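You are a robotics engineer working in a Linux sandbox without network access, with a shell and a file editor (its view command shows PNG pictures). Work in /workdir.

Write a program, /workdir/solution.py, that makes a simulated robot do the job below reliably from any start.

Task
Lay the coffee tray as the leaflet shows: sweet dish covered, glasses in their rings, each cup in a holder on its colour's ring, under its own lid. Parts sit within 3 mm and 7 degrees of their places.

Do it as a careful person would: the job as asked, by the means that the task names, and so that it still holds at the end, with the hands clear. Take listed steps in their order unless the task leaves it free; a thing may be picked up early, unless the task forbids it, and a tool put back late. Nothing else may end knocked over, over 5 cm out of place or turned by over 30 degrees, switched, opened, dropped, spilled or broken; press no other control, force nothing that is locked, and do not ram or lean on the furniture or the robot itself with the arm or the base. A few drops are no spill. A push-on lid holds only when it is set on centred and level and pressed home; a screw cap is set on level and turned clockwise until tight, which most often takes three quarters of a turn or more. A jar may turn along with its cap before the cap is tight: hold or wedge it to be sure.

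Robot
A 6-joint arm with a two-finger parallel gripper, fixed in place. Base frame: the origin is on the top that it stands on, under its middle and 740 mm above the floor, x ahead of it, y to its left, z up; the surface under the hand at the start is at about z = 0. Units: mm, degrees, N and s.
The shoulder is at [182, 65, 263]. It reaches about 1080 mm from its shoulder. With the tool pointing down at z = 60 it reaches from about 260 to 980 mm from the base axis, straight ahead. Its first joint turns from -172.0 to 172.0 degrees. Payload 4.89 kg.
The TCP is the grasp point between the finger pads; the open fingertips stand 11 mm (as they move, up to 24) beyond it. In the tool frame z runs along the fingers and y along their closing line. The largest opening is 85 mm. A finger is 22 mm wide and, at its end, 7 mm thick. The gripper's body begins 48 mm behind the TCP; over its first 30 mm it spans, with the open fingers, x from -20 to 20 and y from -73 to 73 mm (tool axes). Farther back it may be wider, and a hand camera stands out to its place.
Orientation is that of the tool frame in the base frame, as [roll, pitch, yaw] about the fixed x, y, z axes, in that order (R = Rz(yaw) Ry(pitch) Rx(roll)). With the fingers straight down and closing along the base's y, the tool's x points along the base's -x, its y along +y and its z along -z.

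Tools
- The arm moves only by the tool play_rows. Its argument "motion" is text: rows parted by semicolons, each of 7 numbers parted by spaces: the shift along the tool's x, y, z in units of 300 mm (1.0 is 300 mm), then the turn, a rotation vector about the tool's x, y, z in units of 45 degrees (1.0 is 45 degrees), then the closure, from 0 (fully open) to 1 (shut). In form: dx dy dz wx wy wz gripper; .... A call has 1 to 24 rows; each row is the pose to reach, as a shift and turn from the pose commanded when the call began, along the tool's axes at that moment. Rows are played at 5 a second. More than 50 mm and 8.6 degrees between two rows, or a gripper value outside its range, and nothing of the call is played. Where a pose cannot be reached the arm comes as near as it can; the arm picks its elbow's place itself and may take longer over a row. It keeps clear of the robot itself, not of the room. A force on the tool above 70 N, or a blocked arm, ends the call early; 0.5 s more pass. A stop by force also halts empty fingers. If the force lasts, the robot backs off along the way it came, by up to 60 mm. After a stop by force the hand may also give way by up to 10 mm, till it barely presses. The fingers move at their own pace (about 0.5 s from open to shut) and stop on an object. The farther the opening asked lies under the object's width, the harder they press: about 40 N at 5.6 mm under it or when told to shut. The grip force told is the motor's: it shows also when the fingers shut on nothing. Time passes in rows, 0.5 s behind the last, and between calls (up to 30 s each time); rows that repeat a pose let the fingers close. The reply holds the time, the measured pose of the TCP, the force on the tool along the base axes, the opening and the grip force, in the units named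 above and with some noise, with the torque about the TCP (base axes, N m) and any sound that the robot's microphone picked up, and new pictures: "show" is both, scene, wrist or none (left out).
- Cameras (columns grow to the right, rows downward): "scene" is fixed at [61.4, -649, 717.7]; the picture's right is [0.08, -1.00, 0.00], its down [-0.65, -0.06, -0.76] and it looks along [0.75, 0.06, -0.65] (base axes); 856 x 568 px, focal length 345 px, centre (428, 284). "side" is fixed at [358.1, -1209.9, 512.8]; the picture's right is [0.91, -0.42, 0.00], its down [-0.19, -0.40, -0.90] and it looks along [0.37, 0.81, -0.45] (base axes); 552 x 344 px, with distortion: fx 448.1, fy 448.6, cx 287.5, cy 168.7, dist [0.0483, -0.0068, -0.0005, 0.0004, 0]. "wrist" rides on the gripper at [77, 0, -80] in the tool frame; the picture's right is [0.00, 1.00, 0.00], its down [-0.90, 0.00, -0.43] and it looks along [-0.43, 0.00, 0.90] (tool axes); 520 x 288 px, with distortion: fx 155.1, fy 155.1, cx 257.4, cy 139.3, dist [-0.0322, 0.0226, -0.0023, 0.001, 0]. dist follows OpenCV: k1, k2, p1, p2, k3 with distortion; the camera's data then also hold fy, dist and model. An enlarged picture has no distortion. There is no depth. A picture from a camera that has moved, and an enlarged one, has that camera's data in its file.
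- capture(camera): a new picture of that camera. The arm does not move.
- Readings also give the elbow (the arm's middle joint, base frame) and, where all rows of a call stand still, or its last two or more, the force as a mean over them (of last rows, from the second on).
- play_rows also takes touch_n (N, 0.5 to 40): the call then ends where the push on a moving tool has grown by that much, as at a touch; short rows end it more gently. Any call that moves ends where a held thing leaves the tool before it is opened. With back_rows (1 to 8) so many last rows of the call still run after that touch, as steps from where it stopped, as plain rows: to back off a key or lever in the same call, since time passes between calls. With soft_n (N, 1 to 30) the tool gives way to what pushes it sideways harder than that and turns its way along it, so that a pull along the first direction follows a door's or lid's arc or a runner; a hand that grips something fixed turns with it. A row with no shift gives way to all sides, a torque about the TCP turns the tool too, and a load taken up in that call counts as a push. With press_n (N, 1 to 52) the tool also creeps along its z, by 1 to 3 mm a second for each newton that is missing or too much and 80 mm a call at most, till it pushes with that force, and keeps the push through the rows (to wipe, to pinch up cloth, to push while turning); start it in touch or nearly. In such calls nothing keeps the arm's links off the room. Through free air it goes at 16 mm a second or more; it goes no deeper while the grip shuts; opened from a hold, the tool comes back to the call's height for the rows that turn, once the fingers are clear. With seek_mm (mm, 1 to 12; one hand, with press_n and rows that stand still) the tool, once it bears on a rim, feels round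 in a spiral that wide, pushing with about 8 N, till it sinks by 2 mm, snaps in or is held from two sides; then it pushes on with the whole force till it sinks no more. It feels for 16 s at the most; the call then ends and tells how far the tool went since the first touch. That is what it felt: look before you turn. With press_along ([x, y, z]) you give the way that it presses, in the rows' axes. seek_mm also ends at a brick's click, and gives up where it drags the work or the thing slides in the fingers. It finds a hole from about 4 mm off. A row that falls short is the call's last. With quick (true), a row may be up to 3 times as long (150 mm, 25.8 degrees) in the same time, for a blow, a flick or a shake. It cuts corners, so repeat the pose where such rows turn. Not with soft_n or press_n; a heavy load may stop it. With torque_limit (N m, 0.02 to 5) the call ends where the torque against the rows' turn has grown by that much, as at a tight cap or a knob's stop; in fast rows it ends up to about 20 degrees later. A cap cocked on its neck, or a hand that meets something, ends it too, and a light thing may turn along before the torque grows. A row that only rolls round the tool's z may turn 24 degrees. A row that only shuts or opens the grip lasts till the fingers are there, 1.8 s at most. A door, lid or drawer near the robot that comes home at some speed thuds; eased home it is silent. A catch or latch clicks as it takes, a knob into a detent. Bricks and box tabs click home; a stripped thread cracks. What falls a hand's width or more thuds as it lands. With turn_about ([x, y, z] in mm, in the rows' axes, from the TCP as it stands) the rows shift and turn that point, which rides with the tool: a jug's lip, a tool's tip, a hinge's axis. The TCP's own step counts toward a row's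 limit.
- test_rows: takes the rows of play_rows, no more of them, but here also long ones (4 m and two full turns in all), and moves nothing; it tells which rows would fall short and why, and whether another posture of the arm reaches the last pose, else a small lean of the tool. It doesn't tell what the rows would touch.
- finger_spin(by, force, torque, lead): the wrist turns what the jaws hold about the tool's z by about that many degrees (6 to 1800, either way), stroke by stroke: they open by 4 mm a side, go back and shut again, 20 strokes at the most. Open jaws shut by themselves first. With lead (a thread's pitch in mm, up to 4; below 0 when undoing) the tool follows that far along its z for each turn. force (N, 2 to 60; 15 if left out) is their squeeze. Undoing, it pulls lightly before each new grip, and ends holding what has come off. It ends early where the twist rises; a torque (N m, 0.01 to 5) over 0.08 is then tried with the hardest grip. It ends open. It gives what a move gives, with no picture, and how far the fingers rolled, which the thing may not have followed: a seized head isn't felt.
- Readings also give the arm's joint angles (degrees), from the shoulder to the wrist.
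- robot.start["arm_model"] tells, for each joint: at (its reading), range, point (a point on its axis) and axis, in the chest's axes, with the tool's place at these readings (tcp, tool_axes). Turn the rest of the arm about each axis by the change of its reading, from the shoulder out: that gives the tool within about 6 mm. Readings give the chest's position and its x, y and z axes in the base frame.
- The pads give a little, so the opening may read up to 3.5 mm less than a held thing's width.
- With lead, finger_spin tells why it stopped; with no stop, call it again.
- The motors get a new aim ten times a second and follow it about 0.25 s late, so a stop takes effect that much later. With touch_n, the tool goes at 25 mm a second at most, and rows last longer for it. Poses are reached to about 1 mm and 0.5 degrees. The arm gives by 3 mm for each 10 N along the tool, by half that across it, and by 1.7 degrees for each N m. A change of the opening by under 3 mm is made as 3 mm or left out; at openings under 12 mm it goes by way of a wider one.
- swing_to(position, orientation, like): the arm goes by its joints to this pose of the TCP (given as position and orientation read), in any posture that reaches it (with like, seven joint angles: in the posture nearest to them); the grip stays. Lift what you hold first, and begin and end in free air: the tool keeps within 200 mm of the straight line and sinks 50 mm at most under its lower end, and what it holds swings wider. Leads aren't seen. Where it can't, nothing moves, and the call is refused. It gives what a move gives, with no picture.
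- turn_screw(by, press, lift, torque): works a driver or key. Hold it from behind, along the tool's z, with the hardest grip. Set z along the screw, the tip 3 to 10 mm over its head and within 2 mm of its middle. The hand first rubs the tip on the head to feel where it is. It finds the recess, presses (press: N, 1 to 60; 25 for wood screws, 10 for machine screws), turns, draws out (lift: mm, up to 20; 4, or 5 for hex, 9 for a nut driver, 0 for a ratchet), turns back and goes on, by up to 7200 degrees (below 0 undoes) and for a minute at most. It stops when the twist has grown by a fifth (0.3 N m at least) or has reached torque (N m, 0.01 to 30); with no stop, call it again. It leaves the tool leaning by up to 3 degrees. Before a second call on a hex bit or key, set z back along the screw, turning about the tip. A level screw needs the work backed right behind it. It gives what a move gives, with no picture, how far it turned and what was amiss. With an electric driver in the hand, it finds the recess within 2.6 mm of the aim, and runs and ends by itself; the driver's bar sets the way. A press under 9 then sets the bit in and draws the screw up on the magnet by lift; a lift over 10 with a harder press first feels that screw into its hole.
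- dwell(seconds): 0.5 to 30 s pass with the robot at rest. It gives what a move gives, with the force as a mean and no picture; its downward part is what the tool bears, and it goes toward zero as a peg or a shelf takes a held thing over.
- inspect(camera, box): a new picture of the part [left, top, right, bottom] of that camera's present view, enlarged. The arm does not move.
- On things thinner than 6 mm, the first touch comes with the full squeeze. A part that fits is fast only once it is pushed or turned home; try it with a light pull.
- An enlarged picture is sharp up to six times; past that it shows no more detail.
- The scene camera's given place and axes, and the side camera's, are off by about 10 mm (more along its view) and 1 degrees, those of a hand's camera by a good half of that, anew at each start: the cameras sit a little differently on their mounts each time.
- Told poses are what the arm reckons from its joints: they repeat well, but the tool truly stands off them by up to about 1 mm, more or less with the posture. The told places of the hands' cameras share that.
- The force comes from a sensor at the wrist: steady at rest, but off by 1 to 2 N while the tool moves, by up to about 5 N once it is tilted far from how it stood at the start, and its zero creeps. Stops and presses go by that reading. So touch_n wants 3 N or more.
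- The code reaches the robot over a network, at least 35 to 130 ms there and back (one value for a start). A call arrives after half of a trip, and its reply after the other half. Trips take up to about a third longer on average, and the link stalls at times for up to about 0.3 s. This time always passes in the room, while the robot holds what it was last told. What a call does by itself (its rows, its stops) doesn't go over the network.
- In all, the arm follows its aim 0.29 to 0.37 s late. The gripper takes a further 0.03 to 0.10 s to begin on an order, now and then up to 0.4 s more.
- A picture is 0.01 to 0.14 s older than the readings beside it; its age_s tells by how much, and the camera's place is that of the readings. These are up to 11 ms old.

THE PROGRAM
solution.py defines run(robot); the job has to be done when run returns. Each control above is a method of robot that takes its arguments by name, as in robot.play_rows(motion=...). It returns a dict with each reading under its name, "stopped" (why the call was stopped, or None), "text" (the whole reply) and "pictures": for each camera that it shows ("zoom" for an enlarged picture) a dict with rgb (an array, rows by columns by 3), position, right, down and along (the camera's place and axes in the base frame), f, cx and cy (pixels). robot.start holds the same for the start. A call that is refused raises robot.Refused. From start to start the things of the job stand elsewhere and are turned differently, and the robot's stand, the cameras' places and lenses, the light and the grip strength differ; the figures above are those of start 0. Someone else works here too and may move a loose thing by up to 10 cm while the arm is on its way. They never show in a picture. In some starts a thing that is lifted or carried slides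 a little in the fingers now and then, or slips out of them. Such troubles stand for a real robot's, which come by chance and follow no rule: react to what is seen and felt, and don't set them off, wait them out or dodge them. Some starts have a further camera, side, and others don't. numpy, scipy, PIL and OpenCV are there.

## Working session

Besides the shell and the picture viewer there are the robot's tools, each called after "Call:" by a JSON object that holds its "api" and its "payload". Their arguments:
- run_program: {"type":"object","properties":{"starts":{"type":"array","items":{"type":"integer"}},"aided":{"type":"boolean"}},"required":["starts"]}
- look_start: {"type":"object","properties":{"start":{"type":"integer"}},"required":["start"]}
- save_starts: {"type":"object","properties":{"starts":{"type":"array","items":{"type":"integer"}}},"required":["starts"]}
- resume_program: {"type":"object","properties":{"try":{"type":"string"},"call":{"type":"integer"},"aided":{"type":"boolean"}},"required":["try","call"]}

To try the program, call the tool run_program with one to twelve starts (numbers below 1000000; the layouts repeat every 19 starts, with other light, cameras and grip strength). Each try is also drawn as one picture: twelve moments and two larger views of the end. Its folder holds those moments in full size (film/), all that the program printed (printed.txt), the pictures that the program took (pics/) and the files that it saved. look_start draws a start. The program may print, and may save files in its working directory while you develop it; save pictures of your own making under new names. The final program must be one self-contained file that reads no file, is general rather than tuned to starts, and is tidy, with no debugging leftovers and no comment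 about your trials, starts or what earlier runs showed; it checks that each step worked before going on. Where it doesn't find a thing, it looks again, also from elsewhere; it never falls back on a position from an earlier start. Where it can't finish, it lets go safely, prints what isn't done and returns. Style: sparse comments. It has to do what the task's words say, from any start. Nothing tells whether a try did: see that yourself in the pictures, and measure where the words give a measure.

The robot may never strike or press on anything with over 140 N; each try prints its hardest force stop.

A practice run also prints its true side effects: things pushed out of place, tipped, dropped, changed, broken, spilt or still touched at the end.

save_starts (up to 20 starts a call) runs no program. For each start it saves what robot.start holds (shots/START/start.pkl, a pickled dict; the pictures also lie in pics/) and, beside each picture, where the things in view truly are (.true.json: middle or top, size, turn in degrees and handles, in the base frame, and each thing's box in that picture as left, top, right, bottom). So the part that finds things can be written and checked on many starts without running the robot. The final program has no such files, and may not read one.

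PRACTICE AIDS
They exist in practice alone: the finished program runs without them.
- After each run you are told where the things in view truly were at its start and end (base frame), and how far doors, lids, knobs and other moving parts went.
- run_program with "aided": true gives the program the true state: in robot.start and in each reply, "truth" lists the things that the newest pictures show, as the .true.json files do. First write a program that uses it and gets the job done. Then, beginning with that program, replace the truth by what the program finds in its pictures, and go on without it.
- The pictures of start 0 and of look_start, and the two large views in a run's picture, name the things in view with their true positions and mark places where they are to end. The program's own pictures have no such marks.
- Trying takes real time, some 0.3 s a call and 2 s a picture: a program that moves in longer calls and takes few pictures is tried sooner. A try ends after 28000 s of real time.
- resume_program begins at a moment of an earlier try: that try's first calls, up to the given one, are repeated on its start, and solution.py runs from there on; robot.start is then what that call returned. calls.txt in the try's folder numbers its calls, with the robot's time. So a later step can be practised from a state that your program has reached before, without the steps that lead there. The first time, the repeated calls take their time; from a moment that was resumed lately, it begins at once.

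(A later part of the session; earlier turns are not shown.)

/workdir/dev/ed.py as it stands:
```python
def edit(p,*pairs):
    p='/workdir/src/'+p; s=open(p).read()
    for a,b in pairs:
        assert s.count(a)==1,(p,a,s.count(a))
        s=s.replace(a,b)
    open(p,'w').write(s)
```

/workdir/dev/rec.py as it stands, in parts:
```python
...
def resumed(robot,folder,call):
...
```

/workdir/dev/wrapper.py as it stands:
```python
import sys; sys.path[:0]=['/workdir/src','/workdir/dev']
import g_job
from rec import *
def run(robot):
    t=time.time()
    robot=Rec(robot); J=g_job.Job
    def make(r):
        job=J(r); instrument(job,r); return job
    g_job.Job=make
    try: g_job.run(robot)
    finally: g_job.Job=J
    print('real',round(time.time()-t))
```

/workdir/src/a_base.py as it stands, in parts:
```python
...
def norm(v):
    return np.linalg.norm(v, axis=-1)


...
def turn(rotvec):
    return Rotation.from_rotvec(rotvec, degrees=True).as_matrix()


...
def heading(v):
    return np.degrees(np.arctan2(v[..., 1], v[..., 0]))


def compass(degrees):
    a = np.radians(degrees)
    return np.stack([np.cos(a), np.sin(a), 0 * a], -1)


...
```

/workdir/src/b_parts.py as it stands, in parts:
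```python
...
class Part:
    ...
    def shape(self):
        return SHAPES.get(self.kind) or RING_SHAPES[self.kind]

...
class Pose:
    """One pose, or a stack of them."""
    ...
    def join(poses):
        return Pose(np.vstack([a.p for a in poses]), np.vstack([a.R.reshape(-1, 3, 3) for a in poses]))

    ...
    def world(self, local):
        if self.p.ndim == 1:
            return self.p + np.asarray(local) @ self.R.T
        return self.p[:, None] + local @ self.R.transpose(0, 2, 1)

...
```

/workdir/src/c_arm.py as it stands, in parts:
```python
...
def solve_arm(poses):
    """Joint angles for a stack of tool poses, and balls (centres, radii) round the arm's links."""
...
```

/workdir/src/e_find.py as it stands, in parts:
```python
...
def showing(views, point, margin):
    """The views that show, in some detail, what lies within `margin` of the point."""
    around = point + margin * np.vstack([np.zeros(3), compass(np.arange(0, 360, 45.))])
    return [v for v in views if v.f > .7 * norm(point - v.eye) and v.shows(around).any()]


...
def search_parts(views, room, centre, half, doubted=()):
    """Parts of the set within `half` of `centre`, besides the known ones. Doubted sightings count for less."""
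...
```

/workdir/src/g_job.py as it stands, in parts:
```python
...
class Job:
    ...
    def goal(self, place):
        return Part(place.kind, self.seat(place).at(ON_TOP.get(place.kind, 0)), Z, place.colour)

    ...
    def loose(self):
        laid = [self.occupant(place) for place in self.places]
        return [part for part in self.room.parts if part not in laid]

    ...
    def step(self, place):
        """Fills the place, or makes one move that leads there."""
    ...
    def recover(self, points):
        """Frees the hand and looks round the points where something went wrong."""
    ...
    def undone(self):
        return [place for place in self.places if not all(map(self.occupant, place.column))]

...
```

```bash
cd /workdir; cat src/e_plan.py src/f_eyes.py
```

```text
from e_find import *  # DEV


# ---------------------------------------------------------------- planning a move

SQUEEZE, STAND_OFF = 8., 85.


@dataclass
class Hold:
    """A way to hold a part: where it then sits in the tool's frame, and how wide it is there."""
    part: Part
    width: float
    opening: float
    lean: float
    cost: float

    @property
    def contact(self):
        """The point of the part's axis that lies between the pads."""
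        return self.part.at(np.clip(dot((fingertip(self.width) - 8) * Z - self.part.foot, self.part.axis),
                                    0, self.part.shape.height))

    @property
    def load(self):
        """Points round the part, and round where it would be after a slide."""
        return np.vstack([self.part.hull, self.part.hull + 8 * Z])

    def poses(self, part, yaws):
        """Poses of the hand with which the held part lies as this one does."""
        R = part.frame.R @ turn(np.multiply.outer(yaws, Z)) @ self.part.frame.R.T
        return Pose(part.foot - R @ self.part.foot, R)

    def pose_near(self, part, hand):
        """Of those poses, the one that is turned least from this."""
        axis = hand.R @ self.part.axis
        R = turn(unit(np.cross(axis, part.axis)) * angle(axis, part.axis)) @ hand.R
        return Pose(part.foot - R @ self.part.foot, R)


def holds(part):
    """Ways to hold the part, best first. A grip is (height on the part, depth, offset on the pad, cost)."""
    shape = part.shape
    grips = [(shape.grip_z, shape.grip_depth, 0, 0), (shape.grip_z, .6 * shape.grip_depth, 0, 1.5),
             (shape.grip_z - 1, 5.5, 6, 5)]
    leans = span(49, 7)
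    if part.tilt > 45:
        top = shape.rim[1]
        grips = [(top - 6, 9, 0, 0), (top - 6, 5, 0, 1), (top / 2, 9, 0, 2), (4, 6, 0, 4)] if top > 20 \
            else grips + [(top, 7, 0, 2)]
        leans = span(130, 10)
    heights = np.arange(0, shape.height, .5)
    radii = np.interp(heights, shape.outer[1:, 1], shape.outer[1:, 0])
    found = []
    for (height, depth, offset, cost), lean in product(grips, leans):
        axis, aside = hand_pose(0., lean).T @ Z, -np.sign(lean) * offset * X
        x, _, z = ((heights - height)[:, None] * axis + aside).T
        width = 2 * radii[(abs(x) <= 11) & (z <= depth) & (z > depth - 36)].max()
        held = replace(part, foot=(fingertip(width) - depth) * Z + aside - height * axis, axis=axis)
        cost += abs(lean) / (7 if part.tilt < 45 else 25) + .5 * (lean < 0)
        found += [Hold(held, width, width + slack, lean, cost + extra) for slack, extra in ((14, 0), (7, 5))]
    return sorted(found, key=lambda hold: hold.cost)


def approaches(room, part, hold, hand):
    """Poses in which the open hand can reach or leave the part, best first, and the gaps that they leave."""
    poses, opening = hold.poses(part, np.arange(0, 360, 7.5)), hold.opening
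    gaps, bare = np.full(len(poses), 99.), room.changed(without=part)
    stages = [(room, -back, 0) for back in (0, 12, 30, 55, STAND_OFF)] + [(bare, 0, up) for up in (20, 50, 90)]
    for scene, along, up in stages:
        ok = gaps > 1.5
        if ok.any():
            gaps[ok] = np.minimum(gaps[ok], scene.clearance(poses[ok].backed(-along).shifted(up * Z), opening))
    ok = gaps > 1.5
    if not ok.any():
        return []
    poses, gaps = poses[ok], gaps[ok]
    roomy = np.minimum(bare.clearance(poses, opening + 8), 16)
    joints = solve_arm(poses)[0]
    awkward = abs(joints[:, 5] - solve_arm(Pose.join([hand]))[0][0, 5]) / 90 + np.maximum(abs(joints[:, 5]) - 120, 0) / 15
    merit = 1.5 * np.minimum(gaps, 4) + .4 * roomy - awkward - np.maximum(40 - joints[:, 2], 0) / 10
    for pose in room.failed:
        merit -= 3 * ((norm(poses.p - pose.p) < 20) & (norm(rotvec(poses.R @ pose.R.T)) < 25))
    return [(merit[k], poses[k]) for k in np.argsort(-merit)]


def free_spots(room, part):
    """Places on the board where the part can be set down for a while: upright, then lying."""
    points = room.board.world(np.c_[grid(span(BOARD_HALF[0] - 32, 12), span(BOARD_HALF[1] - 32, 12))] @ np.eye(2, 3))
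    points[:, 2] = BOARD_Z
    space = room.outside(room.tray, TRAY_HALF, points)
    for other in room.parts:
        if other is not part:
            space = np.minimum(space, norm((points - other.middle)[:, :2]) - 32)
    merit = np.minimum(space, 75) - np.maximum(abs(norm(points) - 650) - 150, 0) / 4 - norm(points - part.foot) / 40
    merit[(space < 38) | (norm(points - part.foot) < 40)] = -np.inf
    spots = []
    while len(spots) < 10 and merit.max() > -np.inf:
        spots.append(points[merit.argmax()])
        merit[norm(points - spots[-1]) < 70] = -np.inf
    yield from (replace(part, foot=spot, axis=Z) for spot in spots)
    for spot, yaw in product(spots[:2] if part.tilt > 45 else (), (0, 180, 90, 270)):
        axis = turn(min(part.shape.rests, key=lambda rest: abs(rest - part.tilt)) * compass(heading(room.board.R[:, 0]) + yaw)) @ Z
        yield resting(replace(part, foot=spot - axis * part.shape.height / 2, axis=axis), room)


def within_reach(room, part, hand):
    alone = replace(room, parts=[part])
    return any(approaches(alone, part, hold, hand) for hold in holds(part))


def rakes(glass, part):
    """Places for a glass, held aslant, in which its foot hangs just behind the part's top."""
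    outward = unit(part.middle * [1, 1, 0])
    hull = part.hull
    for slant in np.radians([30, 40, 50]):
        height = hull[:, 2].max() - 12 + glass.shape.outer[1, 0] * np.sin(slant)
        rake = replace(glass, foot=np.r_[part.middle[:2], height], axis=np.cos(slant) * Z - np.sin(slant) * outward)
        behind = next(d for d in range(100, -1, -1) if not d or rake.gap(hull - d * outward).min() < 5)
        yield replace(rake, foot=rake.foot + behind * outward)


@dataclass
class Plan:
    hold: Hold
    take: Pose
    target: Part
    put: Pose


def plan_move(room, hand, part, targets):
    """The best way to bring the part to the first of the targets that it can be brought to."""
    bare = room.changed(without=part)
    options, takes = holds(part), {}
    for target, steepest in targets:
        best = None
        for k, hold in enumerate(options):
            if abs(hold.lean) > steepest or best and best[0] > 22 - hold.cost:
                continue
            if k not in takes:
                takes[k] = approaches(room, part, hold, hand)
            puts = takes[k] and approaches(bare.changed(adding=target), target, hold, takes[k][0][1])
            for (a, take), (b, put) in sorted(product(takes[k][:3], puts[:3]), key=lambda t: -t[0][0] - t[1][0])[:4]:
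                if best and a + b - hold.cost <= best[0]:
                    break
                if bare.route(take.shifted(20 * Z), put.shifted(60 * Z), hold.width, hold.load):
                    best = a + b - hold.cost, Plan(hold, take, target, put)
        if best:
            return best[1]
    return None
from e_plan import *  # DEV


# ---------------------------------------------------------------- looking

OVERHEAD = 400.


class Eyes:
    """Takes the hand's camera where it is wanted, and pictures from there."""

    def __init__(self, robot, arm, room):
        self.robot, self.arm, self.room = robot, arm, room
        self.lens = robot.start['pictures']['wrist']
        self.size = np.array(self.lens['rgb'].shape[1::-1])
        told = View(self.lens).told
        self.told = Pose(arm.pose.local(told.p), arm.pose.R.T @ told.R)
        self.mount = np.zeros(6)
        self.turns = cycle((0, 30, -30, 15, -15))  # each new search looks from other sides
        self.log = []  # DEV

    def picture(self, box=None):
        box = [0, 0, *self.size] if box is None else box
        reply = self.robot.inspect(camera='wrist', box=[int(v) for v in box])
        return View(reply['pictures']['zoom'], self.mount, self.arm.pose, self.arm.width)

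    def close_up(self, points, margin):
        """An enlarged picture of these points and `margin` mm round them."""
        camera = Pose(self.told.world(self.mount[:3]), self.told.R @ turn(self.mount[3:]))
        d = camera.local(self.arm.pose.local(np.reshape(points, (-1, 3))))
        depth = np.maximum(d[:, 2:], 40)
        pixels = d[:, :2] / depth * self.lens['f'] + [self.lens['cx'], self.lens['cy']]
        reach = margin * norm(d)[:, None] * self.lens['f'] / depth ** 2
        first, last = (pixels - reach).min(0), (pixels + reach).max(0)
        centre, half = np.clip((first + last) / 2, 25, self.size - 25), np.maximum((last - first) / 2, 24)
        return self.picture([*np.maximum(centre - half, 0), *np.minimum(centre + half, self.size)])

    def tiles(self):
        """The part of the view that the gripper leaves free, in four enlarged pictures."""
        w, h = self.size
        return [self.picture([x * w, y * h, (x + .39) * w, (y + .39) * h]) for x in (.13, .48) for y in (0, .33)]

    def travel(self, goal):
        corners = self.room.route(self.arm.aim, goal, self.arm.opening)
        if corners:
            self.arm.follow(corners[1:])
        return bool(corners)

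    def stand_at(self, eye, yaw, lean):
        """Brings the camera to `eye`, or as near to that as the arm can."""
        options = grid(span(60, 20), span(30, 10), np.arange(0, 241, 30.), [0, 50, 120])
        options = options[np.argsort(abs(options) @ [.5, 1.5, 1, 1], kind='stable')]
        R = hand_pose(yaw + options[:, 0], lean + options[:, 1])
        inward = unit((SHOULDER - eye) * [1, 1, 0])
        poses = Pose(eye + options[:, 2:3] * inward + options[:, 3:] * Z - R @ self.told.p, R)
        clear = np.flatnonzero((self.room.clearance(poses, self.arm.opening) > 15) & (poses.p[:, 2] > 135))
        return any(self.travel(poses[k]) for k in clear[:4])

    def rise(self):
        if self.arm.aim.p[2] < OVERHEAD:
            self.arm.follow([self.arm.aim.shifted((OVERHEAD - self.arm.aim.p[2]) * Z)])

    def tray_guesses(self):
        """Rough places of the tray: by the fixed camera, then by the hand's from all round."""
        def scene():
            return View(self.robot.capture(camera='scene')['pictures']['scene'])

        yield search_tray([scene()], SHOULDER, 1100)
        for yaw in (-30, 30, -90, 90):
            if self.stand_at(SHOULDER * X + 450 * compass(yaw) + (OVERHEAD + 80) * Z, yaw, 0):
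                yield search_tray([self.picture()], self.arm.pose.p, 600)
                yield search_tray([scene()], SHOULDER, 1100)

    def find_tray(self):
        self.rise()
        for score, guess in self.tray_guesses():
            yaw = heading(guess.p)
            if score < .22 or not self.stand_at(guess.p * [1, 1, 0] + (OVERHEAD + 80) * Z, yaw, -10):
                continue
            view = self.close_up(guess.p, 190)
            score, tray = search_tray([view], guess.p, 240)
            if score > .25:
                both = [align_tray(view, Pose(tray.p, turn(flip * Z) @ tray.R), (5, 5, 12, 1.5)) for flip in (0, 180)]
                paints = [norm(ring_paints([view], a)) for a in both]
                return both[np.argmax([p[:4].sum() - p[4:].sum() for p in paints])], view
        raise Trouble('the tray was not found')

    def find_tray_again(self):
        tray, view = self.find_tray()
        tray, _, _ = adjust(sight_rings(view, tray), tray, self.mount)
        return Pose(np.r_[tray.p[:2], TRAY_Z], tray.R)

    def set_up(self):
        """Finds the tray, the camera's true place on the hand, the leaflet and the board."""
        room = self.room
        tray, view = self.find_tray()
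        sightings = sight_rings(view, tray)
        tray, self.mount, _ = adjust(sightings, tray, self.mount)
        away = heading(-tray.R[:, 1])
        overviews = []
        for u, v, swing in ((-130, 210, -15), (130, 130, 15)):
            if self.stand_at(tray.world([u, v, OVERHEAD + 110]), away + swing, -22):
                overviews.append(self.picture())
        room.leaflet = search_leaflet(overviews, tray)[1]
        room.tray = tray
        for u, height, swing, lean in ((-100, 250, 0, -15), (100, 250, 0, -15), (60, 230, 80, -22),
                                       (-60, 230, -80, -22), (60, 220, -80, 10), (0, 190, 0, 0)):
            back = height * np.tan(np.radians(lean + 14)) * compass(away + swing)
            if self.stand_at(tray.world([u, -30, height]) - back, away + swing, lean):
                view = self.close_up(tray.world([u / 3, 0, 0]), 135)
                sightings += sight_rings(view, align_tray(view, tray, (4, 4, 5, .5)))
                tray, self.mount, miss = adjust(sightings, tray, self.mount)
                self.log.append((len(sightings), *tray.p, heading(tray.R[:, 0]), *self.mount, miss))  # DEV
        for view in overviews:
            view.set_mount(self.mount)
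        score, room.leaflet = search_leaflet(overviews, tray)
        self.leaflet_score = score  # DEV
        room.tray = Pose(np.r_[tray.p[:2], TRAY_Z], tray.R)
        return list({id(view): view for view, _, _ in sightings}.values())

    def survey(self):
        """Pictures of the whole board and of the table beside it."""
        tray = self.room.tray
        away = heading(-tray.R[:, 1])
        stations = [(60, 40, 0, -15), (180, -60, 0, 0), (330, -70, 90, -10), (400, 170, 0, -10), (300, 130, 90, -10)]
        views, extra = [], next(self.turns)
        for side, (u, v, swing, lean) in product((-1, 1), stations):
            if self.stand_at(tray.world([side * (u + extra), v - extra, 290]), away + side * (swing + extra), lean):
                views += self.tiles()
        return views

    def look_closely(self, part):
        """Close pictures of the part from two sides."""
        yaws = heading(part.foot) + np.array([-45, 45])
        return [self.close_up(part.hull, 9) for yaw in yaws
                if self.stand_at(part.middle - 50 * compass(yaw) + 190 * Z, yaw, 0)]

    def look_round(self, point):
        """Pictures of what lies round the point, from two sides."""
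        views, extra = [], next(self.turns)
        for swing in (-45, 45):
            yaw = heading(point) + swing + extra
            if self.stand_at(point * [1, 1, 0] - 40 * compass(yaw) + 310 * Z, yaw, -10):
                views += self.tiles()
        return views
```

```bash
cd /workdir; cat src/g_job.py
```

```text
from f_eyes import *  # DEV


# ---------------------------------------------------------------- the job

ON_TOP = {'cover': 29.6, 'cup': 13., 'lid': 42.}
INNER_FIRST = (1, 2, 0, 3)
STEEPEST = 30
RAKE_STROKE = 45.
TRIES_A_PLACE = 10


@dataclass(eq=False)
class Place:
    """Where a part belongs: in a ring, or on the part of the place below."""
    kind: str
    colour: str
    ring: int
    below: 'Place' = None

    @property
    def column(self):
        return (self.below.column if self.below else []) + [self]


def seated(part, goal, within=2.6):
    return norm((part.middle - goal.middle)[:2]) < within and abs(part.foot[2] - goal.foot[2]) < 2.2 \
        and angle(part.axis, goal.axis) < 5


class Job:
    def __init__(self, robot):
        self.arm, self.room = Arm(robot), Room()
        self.eyes = Eyes(robot, self.arm, self.room)
        self.places, self.doubted = [], []
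        self.held = None

    def note(self, *words, **data):  # DEV
        pass  # DEV

    def begin(self):
        room = self.room
        views = self.eyes.set_up()
        self.lay_out_rings()
        ridges = [ring.at(RING_Z) + RING_RADII[0] * compass(np.arange(0, 360, 6.)) for ring in room.rings[:4]]
        hues = np.array([np.median(np.vstack([v.hues(ridge) for v in views if v.shows(ridge).all()]), 0)
                         for ridge in ridges])
        colours = min(permutations(PAINTS), key=lambda order: norm(hues - [PAINTS[c] for c in order]).sum())
        dish = Place('dish', '', 8)
        holders = [Place('holder', '', k) for k in INNER_FIRST]
        cups = [Place('cup', colours[below.ring], below.ring, below) for below in holders]
        self.places = [dish, Place('cover', '', 8, dish)] + [Place('glass', '', 4 + k) for k in INNER_FIRST] \
            + holders + cups + [Place('lid', below.colour, below.ring, below) for below in cups]
        views = self.eyes.survey()
        room.board = search_board(views, room.tray)
        self.take_stock(views)

    def lay_out_rings(self):
        self.room.rings = [Part(f'{kind} ring', self.room.tray.world(centre * [1, 1, 0]), Z)
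                           for kind, centre in zip(['holder'] * 4 + ['glass'] * 4 + ['dish'], RINGS)]

    # ------------------------------------------------------------ what is where

    def seat(self, place):
        """What the part of this place rests in, or would."""
        return self.occupant(place.below) or self.goal(place.below) if place.below else self.room.rings[place.ring]

    def goal(self, place):
        return Part(place.kind, self.seat(place).at(ON_TOP.get(place.kind, 0)), Z, place.colour)

    def centred_goal(self, place):
        """The goal, drawn toward the ring's middle within the seat's play so that offsets don't add up."""
        goal = self.goal(place)
        inward = (self.room.rings[place.ring].foot - goal.foot) * [1, 1, 0]
        return replace(goal, foot=goal.foot + unit(inward) * min(norm(inward), .6))

    def occupant(self, place):
        goal = self.goal(place)
        return next((p for p in self.room.parts if p.name == goal.name and seated(p, goal)), None)

    def loose(self):
        laid = [self.occupant(place) for place in self.places]
        return [part for part in self.room.parts if part not in laid]

    def others(self, part):
        return self.room.changed(without=part).parts

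    def replace_part(self, old, new):
        self.room.parts = self.room.changed(old, new).parts
        return new

    def covered(self, part):
        return any(part is self.occupant(p.below) and self.occupant(p) for p in self.places if p.below)

    def take_stock(self, views, centre=None):
        """Brings the list of parts up to date with these views."""
        room = self.room
        for part in sorted(room.parts, key=lambda p: -p.foot[2]):
            shown = sum(outline(part, v, 5, self.others(part))[2] for v in showing(views, part.middle, 10))
            if shown > .6 and not self.covered(part):
                seen = self.refit(part, views)
                if part not in self.loose():
                    if seen and seated(seen, part, 1.2):
                        continue
                    seen = self.refit(part, self.eyes.look_closely(part))
                self.replace_part(part, seen)
        self.find_laid(views)
        centre, half = (room.board.world([0, 60, 0]), BOARD_HALF + [100, 90]) if centre is None else (centre, (190, 190))
        room.parts += search_parts(views, room, centre, half, self.doubted)
        self.note('stock', len(room.parts), dict(lacking(room.parts)), views=views)  # DEV

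    def find_laid(self, views):
        """Adds lacking parts that stand in their places, and with them what they hide."""
        room = self.room
        for place in reversed(self.places):
            column = [self.goal(p) for p in place.column if not self.occupant(p)]
            if column and not self.occupant(place) and all(lacking(room.parts)[p.kind, p.colour] for p in column):
                seen = self.refit(column[-1], views, column[:-1])
                if seen and sure(seen) and all(apart(seen, p) for p in self.loose()):
                    room.parts += column[:-1] + [seen]

    def check_tray(self, views):
        """Finds the tray anew if its empty rings aren't where they were."""
        room = self.room
        empty = [r for r in room.rings if showing(views, r.foot, 0) and all(p.gap(r.foot[None]) > 25 for p in room.parts)]
        found = [sure(fit(ring, views, (1.5, 1.5, 0, 0, 0, 0), others=room.parts)) for ring in empty]
        if len(found) > 1 and sum(found) < len(found) / 3:
            before, loose = room.tray, self.loose()
            room.tray = self.eyes.find_tray_again()
            room.parts = [p if p in loose else p.carried(before, room.tray) for p in room.parts]
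            self.lay_out_rings()

    def refit(self, part, views, under=()):
        """The part as these views show it, or None. It is taken to stand as before unless it clearly doesn't."""
        others = self.others(part) + list(under)
        if part.tilt < 3:
            level = fit(part, views, (2, 2, 0, 0, 0, 0), others=others)
            free = fit(level, views, (1, 1, 1.5, 3, 3, 0), others=others)
            self.note('  refit', part.name, level.match, free.match, free.middle - level.middle, free.tilt)  # DEV
            askew = free.tilt > 4.5 or abs(free.middle - level.middle)[2] > 3.5
            seen = free if askew and free.match > level.match + .05 else level
        else:
            seen = fit(part, views, (2, 2, 1, 2, 2, 4), others=others)
        seen.match = support(seen, views, others + self.room.rings)
        self.last = seen  # DEV
        return seen if sure(seen, expected=True) else None

    def look_at(self, part):
        """The part as a close picture shows it now."""
        view = self.eyes.close_up(part.hull, 9)
        seen = self.refit(part, [view])
        self.note('look', part.name, self.last.foot - part.foot, self.last.tilt, self.last.match, views=[view], parts=[part, self.last])  # DEV
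        if not self.replace_part(part, seen):
            self.doubted.append(part)
            raise Trouble(f'the {part.name} is not where it was', part.middle)
        return seen

    def look_at_held(self):
        """Corrects where the held part is thought to sit, as it may have slid or turned in the fingers."""
        hand, hold = self.arm.pose, self.held
        part = hold.part.placed(hand)
        view = self.eyes.close_up(hand.world(hold.load), 8)
        options = dict(axes=hand.R, pivot=hand.world(hold.contact), others=self.room.parts)
        near = fit(part, [view], (1.2, .7, 0, 0, 0, 0), **options)
        grip = Pose(options['pivot'], hand.R)
        slid = [part.carried(grip, Pose(grip.p + slide * way, grip.R @ turn(pitch * Y)))
                for slide, way, pitch in product(range(0, 22, 3), (-Z, hand.R[:, 2]), (-14, 0, 14)) if near.match < .6]
        rough = [fit(p, [view], (1.8, .7, 1.5, 1, 5, 1), passes=1, step=4, **options) for p in slid]
        free = fit(max(rough + [near], key=lambda p: p.match), [view], (1, .5, 1, 1, 2, 1), **options)
        shift = free.middle - near.middle
        moved = norm(np.cross(shift, unit(view.eye - near.middle))) > 1.5 or norm(shift) > 4.5 \
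            or angle(free.axis, near.axis) > 4
        seen = free if moved and free.match > near.match + .07 else near
        self.note('held', (near.within(hand).foot - hold.part.foot), near.match, 'free', free.within(hand).foot - hold.part.foot,  # DEV
                  angle(free.axis, part.axis), free.match, views=[view], parts=[part, near, free])  # DEV
        if sure(seen, expected=True):
            self.held = replace(hold, part=seen.within(hand))
        return self.held.part.placed(hand)

    def find_seat(self, place):
        seat, held = self.seat(place), self.held.part.placed(self.arm.pose)
        view = self.eyes.close_up(seat.hull, 7)
        seen = fit(seat, [view], (1.2, 1.2, 0, 0, 0, 0), others=self.others(seat) + [held])
        self.note('seat', seat.name, seen.foot - seat.foot, seen.match, views=[view], parts=[seat, seen])  # DEV
        if not sure(seen, expected=True):
            raise Trouble(f'the {seat.name} is not where it was', seat.foot)
        if place.below:
            self.replace_part(seat, seen)
        else:
            self.room.rings[place.ring] = seen

    # ------------------------------------------------------------ taking and setting down

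    def carry(self, pose):
        """Takes the held part to where it isn't yet seen, so the last leg ends at a touch."""
        arm = self.arm
        corners = self.room.route(arm.aim, pose, arm.opening, self.held.load)
        if not corners:
            raise Trouble('there is no clear way')
        if len(corners) > 2:
            arm.follow(corners[1:-1])
        stopped = arm.feel([(pose, 10.)], 8)
        self.check_grip()
        if stopped:
            arm.follow([arm.aim.shifted(30 * Z)], 15)
            raise Trouble(f'the {self.held.part.name} has met something', pose.p)
        arm.follow([pose])

    def check_grip(self):
        if self.held and self.arm.width < self.arm.opening + 1.5:
            point, name, self.held = self.arm.pose.p, self.held.part.name, None
            raise Trouble(f'the {name} slipped out', point)

    def take(self, part, plan):
        arm, hold, take = self.arm, plan.hold, plan.take
        arm.opening = hold.opening
        if not self.eyes.travel(take.backed(STAND_OFF)):
            raise Trouble('there is no clear way')
        for back in (25 + max(0, -hold.part.hull[:, 2].min()), 0):
            seen = self.look_at(part)
            if norm(seen.middle - part.middle) > 3.5 or angle(seen.axis, part.axis) > 8:
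                raise Trouble(f'the {part.name} has moved', seen.middle)
            part, take = seen, hold.pose_near(seen, take)
            if self.room.clearance(Pose.join([take]), hold.opening).min() < -.5:
                raise Trouble(f'there is no room for the hand to take the {part.name}')
            arm.follow([take.backed(arm.aim.local(take.p)[2])])
            stopped = arm.feel([(take.backed(back), 5.)], 6) if not back else arm.follow([take.backed(back)], 30)
            if stopped:
                raise Trouble(f'something is in the way to the {part.name}', part.middle)
        hand = arm.pose
        arm.grip(hold.width - SQUEEZE)
        self.note('grip', hold.width, arm.width, arm.reading['grip_force'], arm.reading['wrist_force'])  # DEV
        if not hold.width - SQUEEZE + 1.5 < arm.width < hold.width + 3:
            raise Trouble(f'the {part.name} is not between the fingers', part.middle)
        held = part.within(hand)
        centred = held.foot - Y * held.at(dot(hold.contact - held.foot, held.axis))[1]
        self.held = replace(hold, part=replace(held, foot=centred))
        self.replace_part(part, None)
        arm.follow([arm.aim.shifted(20 * Z)], 10)
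        self.check_grip()

    def set_down(self, target, put, place=None):
        arm, room = self.arm, self.room
        top = max([target.foot[2] + 5] + [p.hull[:, 2].max() for p in room.parts if p.gap(target.hull).min() < 3])
        above = (top + 40 - target.foot[2]) * Z
        aside = -unit(put.R[:, 0] * [1, 1, 0]) * np.clip(24 + 60 * put.R[2, 0], 0, 50) if place else 0
        self.carry(put.shifted(above + aside))
        for _ in range(3):
            self.look_at_held()
            if place:
                self.find_seat(place)
                target = self.centred_goal(place)
            put = self.held.pose_near(target, put)
            if room.clearance(Pose.join([put, put.shifted(above / 2)]), arm.width).min() < -1:
                raise Trouble(f'there is no room for the hand to set the {target.name} down')
            arm.follow([put.shifted(above - 16 * Z)], 20)
            part = self.feel_for_seat(target, put, 2. if place else 5.)
            if part:
                return self.release(replace(part, foot=np.r_[part.foot[:2], target.foot[2]], axis=target.axis))
            arm.follow([arm.aim.shifted(above - (arm.aim.p - put.p) * Z), put.shifted(above + aside)], 15)
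        raise Trouble(f'the {target.name} does not sit', target.foot)

    def feel_for_seat(self, target, put, tolerance):
        """Lowers the part till it stands at its seat's height; each touch on the rim rules some places out."""
        arm = self.arm
        offsets = grid(span(4, .25), span(4, .25), [0])
        odds, offset = np.exp(-.5 * norm(offsets / .9) ** 2), np.zeros(3)
        for _ in range(5):
            aim = put.shifted(offset)
            touched = arm.feel([(aim.shifted(7 * Z), 4.), (aim.shifted(-5 * Z), 1.)], 4)
            self.check_grip()
            expected, part = self.held.part.placed(arm.pose), self.look_at_held()
            miss = part.foot - target.foot
            self.note('touch', bool(touched), miss, arm.reading['wrist_force'])  # DEV
            if touched and miss[2] < tolerance and angle(part.axis, target.axis) < 6:
                return part
            if not touched or miss[2] > 9 or norm(part.foot - expected.foot) > 2:
                break
            odds *= np.where(norm((offsets - miss)[:, :2]) < 1.2, .08, 1)
            offset = offsets[np.argmax(np.exp(-cdist(offsets, offsets, 'sqeuclidean')) @ odds)]
            arm.follow([arm.aim.shifted(3 * Z), put.shifted(offset + max(miss[2] + 3, 8) * Z)])
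        return None

    def release(self, part):
        arm = self.arm
        arm.grip(self.held.opening)
        self.held = None
        self.room.parts.append(part)
        arm.follow([arm.aim.backed(25)], 12)
        arm.follow([arm.aim.backed(45)])
        return self.look_at(part)

    def park(self):
        """Sets what is held on a free spot of the board, or else down where it is."""
        arm = self.arm
        for spot in free_spots(self.room, self.held.part.placed(arm.pose)):
            for _, put in approaches(self.room.changed(adding=spot), spot, self.held, arm.aim)[:2]:
                try:
                    return self.set_down(spot, put)
                except Trouble as trouble:
                    if not self.held:
                        raise
                    print(trouble.args[0])
        arm.feel([(arm.aim.shifted(-arm.aim.p[2] * Z), 4.)], 4)
        return self.release(self.held.part.placed(arm.pose))

    # ------------------------------------------------------------ the order of the work

    def move(self, parts, place=None):
        """Brings one of the parts to the place, or else to a free spot. False if there is no way to."""
        for part in parts:
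            targets = [(self.goal(place), STEEPEST)] if place else ((s, 180) for s in free_spots(self.room, part))
            plan = plan_move(self.room, self.arm.aim, part, targets)
            if plan:
                self.note('\nMOVE', part.name, part.foot, part.tilt, 'lean', plan.hold.lean, 'cost', plan.hold.cost, bool(place))  # DEV
                self.room.failed.append(plan.take)
                self.take(part, plan)
                self.room.failed[-1] = plan.put
                self.set_down(plan.target, plan.put, place)
                self.room.failed.pop()
                return True
        return False

    def draw_in(self, part):
        """Draws a part that is out of reach nearer, with the foot of a glass. False if there is no need or way to."""
        arm, room = self.arm, self.room
        stroke = -RAKE_STROKE * unit(part.middle * [1, 1, 0])
        if within_reach(room, part, arm.aim) or any(p.gap(part.hull + stroke).min() < 8 for p in self.others(part)):
            return False
        for glass in sorted((p for p in room.parts if p.kind == 'glass'), key=lambda p: norm(p.foot - part.foot) + 20 * p.tilt):
            plan = plan_move(room, arm.aim, glass, ((rake, 180) for rake in rakes(glass, part)))
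            way = plan and [plan.put, plan.put.shifted(stroke)]
            if way and room.changed(part).changed(glass).passable(way, plan.hold.width, plan.hold.part.hull, 3):
                self.note('\nMOVE', 'rake', glass.foot, plan.target.foot, plan.target.tilt, 'lean', plan.hold.lean, 'cost', plan.hold.cost)  # DEV
                self.take(glass, plan)
                self.carry(plan.put.shifted(40 * Z))
                self.look_at_held()
                behind = self.held.pose_near(plan.target, plan.put)
                arm.feel([(behind, 5.), (behind.shifted(stroke), 4.)], 5)
                self.replace_part(part, replace(part, foot=part.foot + .9 * (arm.aim.p - behind.p) * [1, 1, 0]))
                arm.follow([arm.aim.shifted(6 * unit(Z - unit(stroke))), arm.aim.shifted(50 * Z)], 10)
                self.recover([part.middle + stroke])
                return True
        return False

    def step(self, place):
        """Fills the place, or makes one move that leads there."""
        goal, loose = self.goal(place), self.loose()
        parts = sorted((p for p in loose if p.name == goal.name), key=lambda p: norm(p.foot - goal.foot) + 20 * p.tilt)
        if not parts:
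            raise Trouble(f'no {goal.name} is to be seen')
        if self.move([p for p in loose if p is not parts[0] and p.gap(goal.hull).min() < 4]):
            return

        def nearness(other):
            return min(other.gap(p.hull).min() for p in (parts[0], goal))

        neighbours = sorted((p for p in loose if p not in parts and nearness(p) < 60), key=nearness)
        if not (self.move(parts, place) or self.move(parts) or self.draw_in(parts[0]) or self.move(neighbours)):
            raise Trouble(f'there is no way to take the {goal.name}', parts[0].middle)

    def let_go(self):
        """Leaves the hand empty, open and drawn back."""
        arm = self.arm
        self.check_grip()
        if self.held:
            self.park()
        elif arm.aim.p[2] < OVERHEAD / 2:
            arm.grip(max(arm.opening, arm.width + 10 * (arm.reading['grip_force'] > 1)))
            ways = [arm.aim.backed(40), arm.aim.shifted(40 * Z)]
            gaps = np.minimum(self.room.clearance(Pose.join(ways), arm.opening), 3)
            with suppress(Trouble):
                arm.follow([ways[gaps.argmax()]], 15)

    def recover(self, points):
        """Frees the hand and looks round the points where something went wrong."""
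        for _ in range(3):
            try:
                self.let_go()
                while points:
                    views = self.eyes.look_round(points[-1])
                    self.check_tray(views)
                    self.take_stock(views, points.pop())
                if lacking(self.room.parts):
                    self.take_stock(self.eyes.survey())
                return
            except Trouble as trouble:
                print(trouble.args[0])
                points += trouble.args[1:]

    def undone(self):
        return [place for place in self.places if not all(map(self.occupant, place.column))]

    def lay(self):
        self.begin()
        tries = Counter()
        for _ in range(4):
            while open_places := [p for p in self.undone() if all(tries[q] < TRIES_A_PLACE for q in p.column)]:
                tries[open_places[0]] += 1
                try:
                    self.step(open_places[0])
                except Trouble as trouble:
                    print(trouble.args[0])
                    self.note('TROUBLE', trouble.args[0])  # DEV
                    self.recover(list(trouble.args[1:]))
            undone = self.undone()
            self.recover([self.room.tray.p])
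            if self.undone() == undone:
                return


def run(robot):
    job = Job(robot)
    try:
        job.lay()
    except (Trouble, robot.Refused) as trouble:
        print('stopped:', trouble.args[0])
        with suppress(Trouble, robot.Refused):
            job.let_go()
    with suppress(Trouble, robot.Refused):
        job.eyes.rise()
    undone = [job.goal(place).name for place in job.undone()] if job.places else ['everything']
    print('not done: ' + ', '.join(undone) if undone else 'the tray is laid')
```

```bash
cd /workdir; cat > dev/build.py <<'E'
import re,sys
out=[]
for n in 'a_base b_parts c_arm d_see e_find e_plan f_eyes g_job'.split():
    t=''.join(l for l in open(f'/workdir/src/{n}.py') if '# DEV' not in l)
    out.append(t.strip('\n'))
s='\n\n\n'.join(out)+'\n'
s=re.sub(r'\n\n\n+(    )',r'\n\n\1',s)
s=re.sub(r'\n{4,}','\n\n\n',s)
open(sys.argv[1] if len(sys.argv)>1 else '/workdir/solution.py','w').write(s)
print(len(s.split('\n')),'lines'); 
for i,l in enumerate(s.split('\n'),1):
    if len(l)>120: print(i,len(l),l.strip()[:60])
E
python dev/build.py /tmp/built.py; python -m pyflakes /tmp/built.py 2>&1 | head
cat > solution.py <<'E'
import sys; sys.path[:0]=['/workdir/src','/workdir/dev']
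from g_job import *
from rec import *
def run(robot):
    robot,job=resumed(robot,'028_start22',93)
    for _ in range(5):
        place=job.undone()[0]
        print(place.kind)
        if place.kind=='glass': break
        try: job.step(place)
        except Trouble as t:
            print(t.args[0]); job.recover(list(t.args[1:]))
E
sed -n 1,40p runs/028_start22/log.txt | cut -c1-170
```

```text
1763 lines
1144 122 awkward = abs(joints[:, 5] - solve_arm(Pose.join([hand]))[0]
1167 131 axis = turn(min(part.shape.rests, key=lambda rest: abs(rest 
1459 121 centre, half = (room.board.world([0, 60, 0]), BOARD_HALF + [
1475 122 empty = [r for r in room.rings if showing(views, r.foot, 0) 
1671 128 for glass in sorted((p for p in room.parts if p.kind == 'gla
python3.13: No module named pyflakes
  refit yellow lid 0.13 0.14 [-0.7 -0.8 -5.4] 11.09 #72 t75
  refit green lid 0.08 0.12 [-0.5 -2.3 -4.0] 15.05 #72 t75
  refit red lid 0.00 0.06 [0.7 -1.1 6.6] 11.87 #72 t75
  refit blue lid 0.11 0.12 [-0.6 1.3 1.4] 7.21 #72 t75
  refit yellow cup 0.15 0.20 [-1.2 -0.5 -11.3] 7.62 #72 t75
  refit green cup 0.09 0.15 [3.2 -0.3 -3.2] 18.65 #72 t75
  refit red cup 0.11 0.22 [1.2 -2.8 -11.4] 20.87 #72 t75
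  refit blue cup 0.09 0.21 [2.8 1.5 -11.4] 11.94 #72 t75
  refit holder 0.24 0.33 [1.7 -3.1 -11.2] 13.11 #72 t75
  refit holder 0.21 0.28 [-1.5 -1.1 -10.7] 13.48 #72 t75
  refit holder 0.21 0.27 [2.5 1.0 -9.3] 13.64 #72 t75
  refit holder 0.29 0.33 [-2.2 -2.0 -8.4] 3.45 #72 t75
  refit glass 0.09 0.20 [-3.0 -2.4 -10.9] 16.58 #72 t75
  refit glass 0.18 0.22 [-2.3 -1.1 -7.7] 5.14 #72 t75
  refit glass 0.18 0.23 [-2.2 1.6 -5.9] 5.68 #72 t75
  refit glass 0.13 0.18 [-0.1 2.7 -6.9] 14.63 #72 t75
  refit cover 0.07 0.16 [2.7 -1.3 -15.0] 11.60 #72 t75
  refit dish 0.20 0.26 [-1.2 -0.8 -8.8] 9.79 #72 t75
stock 18 {} #72 t75

MOVE dish [592.5 -690.3 12.0] 0.00 lean 0.00 cost 0.00 True #72 t75
  refit dish 0.69 0.70 [-0.2 0.2 0.2] 0.71 #74 t108
look dish [-0.6 -0.5 0.0] 0.00 0.69 #74 t108
  refit dish 0.70 0.70 [0.1 -0.0 -0.1] 0.78 #77 t110
look dish [-0.2 0.1 0.0] 0.00 0.70 #77 t110
grip 58.20 56.40 23.20 [0.3 0.3 0.4] #80 t116
held [-0.9 0.6 0.0] 0.60 free [-0.3 0.9 -0.6] 0.74 0.64 #85 t124
seat dish ring [0.6 -0.4 0.0] 0.69 #86 t124
held [0.3 0.1 0.0] 0.57 free [1.0 0.2 -0.8] 0.33 0.62 #89 t129
touch True [-0.2 0.3 -0.1] [0.7 -0.2 0.3] #89 t129
  refit dish 0.71 0.72 [-0.4 -0.2 0.7] 0.69 #93 t134
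look dish [-0.0 -0.1 0.0] 0.00 0.73 #93 t134

MOVE green cup [1036.7 -93.7 12.0] 0.00 lean 21.00 cost 3.00 False #93 t134
  refit green cup 0.66 0.67 [0.0 -0.0 0.1] 0.39 #95 t136
look green cup [0.4 -0.8 0.0] 0.00 0.66 #95 t136
  refit green cup 0.65 0.66 [-0.2 0.0 0.2] 0.38 #98 t139
look green cup [0.2 0.2 0.0] 0.00 0.65 #98 t139
grip 49.96 50.00 30.40 [0.9 0.0 0.3] #101 t144
held [0.6 -0.1 -0.0] 0.63 free [0.2 -0.3 0.6] 0.27 0.64 #106 t153
```

Call:
{"api": "resume_program", "payload": {"try": "028_start22", "call": 93}}

```text
start 22: the program ran to its end; ended at 370 s after 137 calls; force stops 0; side effects: none; picture: runs/030_start22/film.png
truly, at the start (base frame, mm): coffee tray middle [725.0, -315.0, 19.0], turned 45.0 degrees; cup holder middle [519.0, -410.0, 35.0], turned -132.0 degrees; blue porcelain cup middle [871.0, -31.0, 36.0], turned 45.0 degrees; blue cup lid middle [662.0, -610.0, 34.0], turned -135.0 degrees; small water glass middle [513.0, -507.0, 45.0], turned 160.0 degrees; cup holder middle [1010.0, -181.0, 35.0], turned 130.0 degrees; red porcelain cup middle [414.0, -456.0, 36.0], turned 161.0 degrees; red cup lid middle [938.0, -219.0, 34.0], turned 45.0 degrees; small water glass middle [344.0, -501.0, 45.0], turned -137.0 degrees; cup holder middle [444.0, -585.0, 35.0], turned 45.0 degrees; green porcelain cup middle [1037.0, -94.0, 36.0], turned -134.0 degrees; green cup lid middle [482.0, -660.0, 34.0], turned -74.0 degrees; small water glass middle [810.0, -92.0, 45.0], turned 45.0 degrees; cup holder middle [874.0, -156.0, 35.0], turned 45.0 degrees; yellow porcelain cup middle [707.0, -552.0, 36.0], turned 25.0 degrees; yellow cup lid middle [987.0, -34.0, 34.0], turned 172.0 degrees
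truly, at the end (base frame, mm): coffee tray middle [725.0, -315.0, 19.0], turned 45.0 degrees; cup holder middle [519.0, -410.0, 35.0], turned -132.0 degrees; blue porcelain cup middle [871.0, -31.0, 36.0], turned 45.0 degrees; blue cup lid middle [662.0, -610.0, 34.0], turned -135.0 degrees; small water glass middle [513.0, -507.0, 45.0], turned 160.0 degrees; cup holder middle [963.0, -128.0, 35.0], turned 130.0 degrees; red porcelain cup middle [414.0, -456.0, 36.0], turned 161.0 degrees; red cup lid middle [938.0, -219.0, 34.0], turned 45.0 degrees; small water glass middle [344.0, -501.0, 45.0], turned -137.0 degrees; cup holder middle [444.0, -585.0, 35.0], turned 45.0 degrees; green porcelain cup middle [546.0, -595.0, 36.0], turned -178.0 degrees; green cup lid middle [482.0, -660.0, 34.0], turned -74.0 degrees; small water glass middle [808.0, -95.0, 45.0], turned 44.0 degrees; cup holder middle [874.0, -156.0, 35.0], turned 45.0 degrees; yellow porcelain cup middle [707.0, -552.0, 36.0], turned 25.0 degrees; yellow cup lid middle [924.0, -12.0, 34.0], turned 174.0 degrees
cover
cover
stopped in row 5: the held thing left the tool; the commanded pose is now the measured one
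the cover slipped out
cover
cover
cover
```

```bash
cd /workdir; grep -v '  refit' runs/030_start22/log.txt | cut -c1-170
```

```text
MOVE rake [931.3 30.0 12.0] [1132.8 -161.3 54.2] 30.00 lean 14.00 cost 7.00 #93 t0
look glass [0.3 -0.1 0.0] 0.00 0.61 #95 t139
look glass [0.1 -0.2 0.0] 0.00 0.61 #98 t141
grip 40.37 39.60 30.20 [1.2 0.3 0.0] #101 t146
held [-0.5 -0.3 0.0] 0.58 free [-0.0 -0.6 0.1] 1.05 0.62 #106 t153
held [-0.1 -0.2 0.0] 0.54 free [0.2 -0.7 0.8] 1.16 0.59 #112 t168
held [0.7 -0.1 0.0] 0.55 free [0.7 -0.5 -0.3] 0.99 0.57 #115 t173
touch True [-0.1 -0.2 -0.4] [1.1 -1.3 0.0] #115 t173
look glass [-0.6 0.5 0.0] 0.00 0.59 #119 t178
stock 18 {} #130 t191

MOVE cover [1063.6 -151.4 12.0] 0.00 lean 28.00 cost 4.00 False #130 t191
look cover [-0.2 -0.7 0.0] 0.00 0.52 #132 t226
look cover [0.1 -0.1 0.0] 0.00 0.54 #135 t229
grip 13.80 13.60 28.80 [1.3 -0.2 -0.5] #138 t234
!! 140 stopped in row 5: the held thing left the tool; the commanded pose is now the measured one [1056.7, -114.1, 213.9] [1.4, -0.6, -0.9] 5.2
stock 18 {} #151 t250

MOVE green cup [1036.5 -93.5 12.0] 0.00 lean 21.00 cost 3.00 False #151 t250
look green cup [0.5 -0.8 0.0] 0.00 0.68 #154 t262
look green cup [0.1 -0.2 0.0] 0.00 0.67 #157 t265
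grip 49.96 50.00 31.10 [1.0 0.0 -0.1] #160 t269
held [0.8 -0.0 0.0] 0.68 free [-0.1 -0.1 1.1] 0.30 0.67 #165 t280
held [-0.1 -0.0 -0.0] 0.63 free [-0.7 -0.2 1.3] 0.85 0.64 #168 t284
touch True [-0.3 -0.4 0.7] [1.0 -0.6 0.4] #168 t284
look green cup [0.4 -0.4 0.0] 0.00 0.69 #172 t289

MOVE holder [1009.3 -181.2 12.0] 0.00 lean 21.00 cost 3.00 False #172 t289
look holder [0.3 -0.1 0.0] 0.00 0.66 #174 t293
look holder [-0.2 -0.1 0.0] 0.00 0.67 #177 t296
grip 54.89 53.60 23.00 [0.5 0.1 0.0] #180 t301
held [-0.4 0.6 0.0] 0.59 free [-0.8 0.5 0.6] 0.89 0.59 #185 t307
held [0.3 -0.2 0.0] 0.58 free [-0.1 -0.0 0.6] 1.01 0.59 #188 t313
touch True [1.5 -0.9 0.0] [0.8 -0.2 0.4] #188 t313
look holder [-0.4 0.0 0.0] 0.00 0.68 #192 t318

MOVE rake [809.4 -91.8 12.0] [1121.5 -150.4 55.9] 30.00 lean 14.00 cost 3.50 #192 t318
look glass [0.8 -0.4 0.0] 0.00 0.61 #194 t321
look glass [-0.5 0.3 0.0] 0.00 0.60 #197 t324
grip 40.37 40.00 30.50 [0.6 -0.1 0.1] #200 t328
held [-0.6 0.5 -0.0] 0.63 free [-0.4 0.3 -0.6] 0.23 0.64 #205 t334
held [-0.1 -0.2 -0.0] 0.60 free [0.2 -0.3 -0.4] 0.27 0.60 #211 t347
held [0.9 0.3 -0.0] 0.59 free [0.5 0.3 1.9] 0.55 0.61 #214 t352
touch True [-1.2 -0.6 -0.0] [1.2 0.1 0.6] #214 t352
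look glass [-0.5 -0.3 0.0] 0.00 0.62 #218 t357
stock 18 {} #229 t370
```

View /workdir/runs/030_start22/film.png

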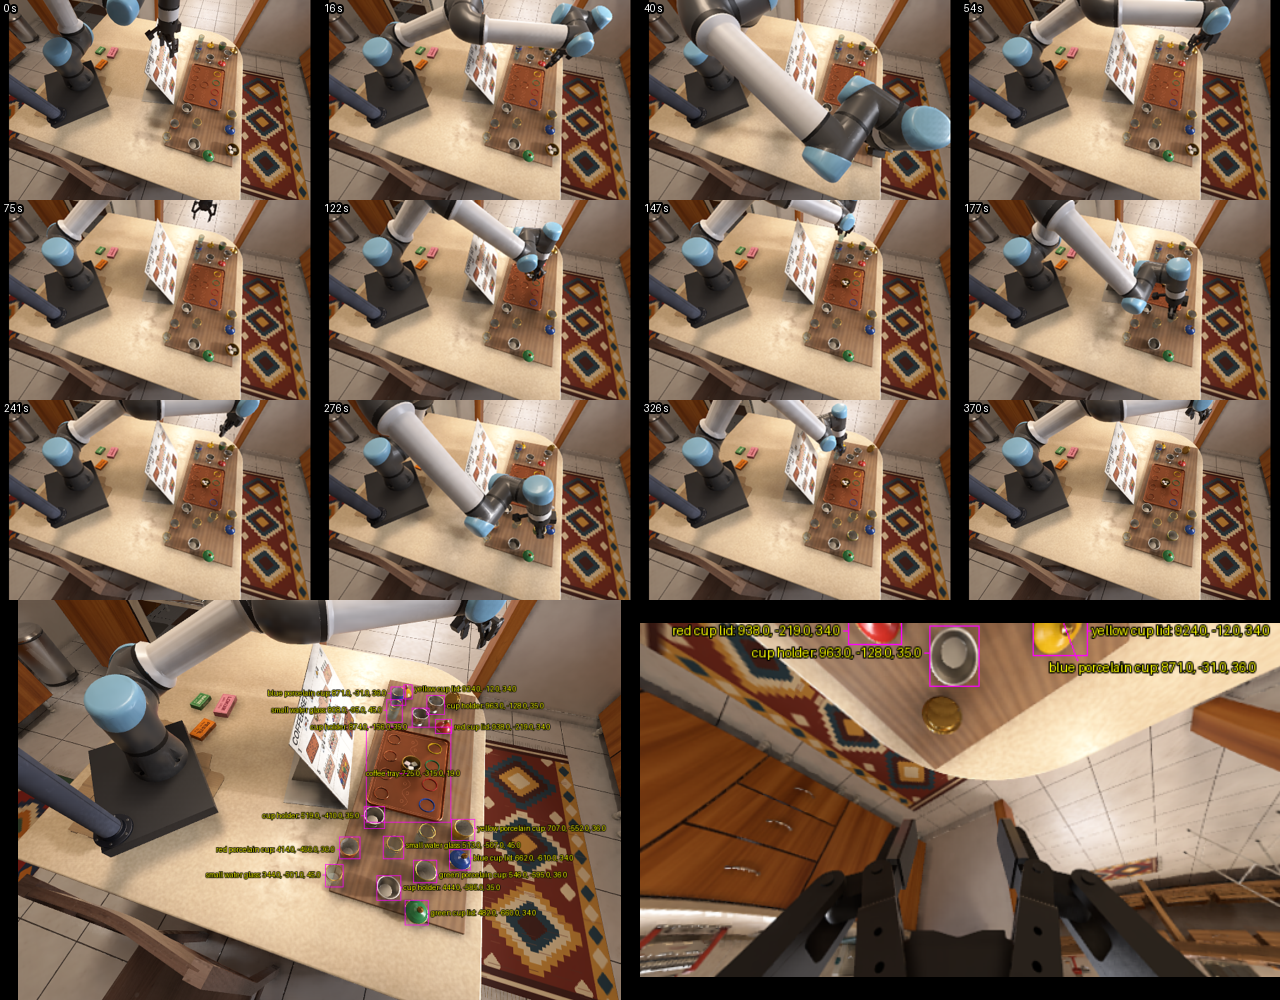

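```bash
cd /workdir; cat > /tmp/e.py <<'E'
import sys; sys.path.insert(0,'/workdir/dev')
from ed import edit
edit('e_plan.py',
("""    awkward = abs(joints[:, 5] - solve_arm(Pose.join([hand]))[0][0, 5]) / 90 + np.maximum(abs(joints[:, 5]) - 120, 0) / 15
""","""    roll = solve_arm(Pose.join([hand]))[0][0, 5]
    awkward = abs(joints[:, 5] - roll) / 90 + np.maximum(abs(joints[:, 5]) - 120, 0) / 15
"""),
("""        axis = turn(min(part.shape.rests, key=lambda rest: abs(rest - part.tilt)) * compass(heading(room.board.R[:, 0]) + yaw)) @ Z
""","""        tilt = min(part.shape.rests, key=lambda rest: abs(rest - part.tilt))
        axis = turn(tilt * compass(heading(room.board.R[:, 0]) + yaw)) @ Z
"""))
edit('g_job.py',
("""        centre, half = (room.board.world([0, 60, 0]), BOARD_HALF + [100, 90]) if centre is None else (centre, (190, 190))
        room.parts += search_parts(views, room, centre, half, self.doubted)
""","""        area = (room.board.world([0, 60, 0]), BOARD_HALF + [100, 90]) if centre is None else (centre, (190, 190))
        room.parts += search_parts(views, room, *area, self.doubted)
"""),
("""        empty = [r for r in room.rings if showing(views, r.foot, 0) and all(p.gap(r.foot[None]) > 25 for p in room.parts)]
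""","""        empty = [ring for ring in room.rings
                 if showing(views, ring.foot, 0) and all(p.gap(ring.foot[None]) > 25 for p in room.parts)]
"""),
("""        for glass in sorted((p for p in room.parts if p.kind == 'glass'), key=lambda p: norm(p.foot - part.foot) + 20 * p.tilt):
""","""        for glass in handiest((p for p in room.parts if p.kind == 'glass'), part):
"""),
("""        goal, loose = self.goal(place), self.loose()
        parts = sorted((p for p in loose if p.name == goal.name), key=lambda p: norm(p.foot - goal.foot) + 20 * p.tilt)
""","""        goal, loose = self.goal(place), self.loose()
        parts = handiest((p for p in loose if p.name == goal.name), goal)
"""),
("""

class Job:
""","""

def handiest(parts, goal):
    return sorted(parts, key=lambda p: norm(p.foot - goal.foot) + 20 * p.tilt)


class Job:
"""))
E
python /tmp/e.py; python dev/build.py /tmp/built.py; cp dev/wrapper.py solution.py
```

```text
1770 lines
```

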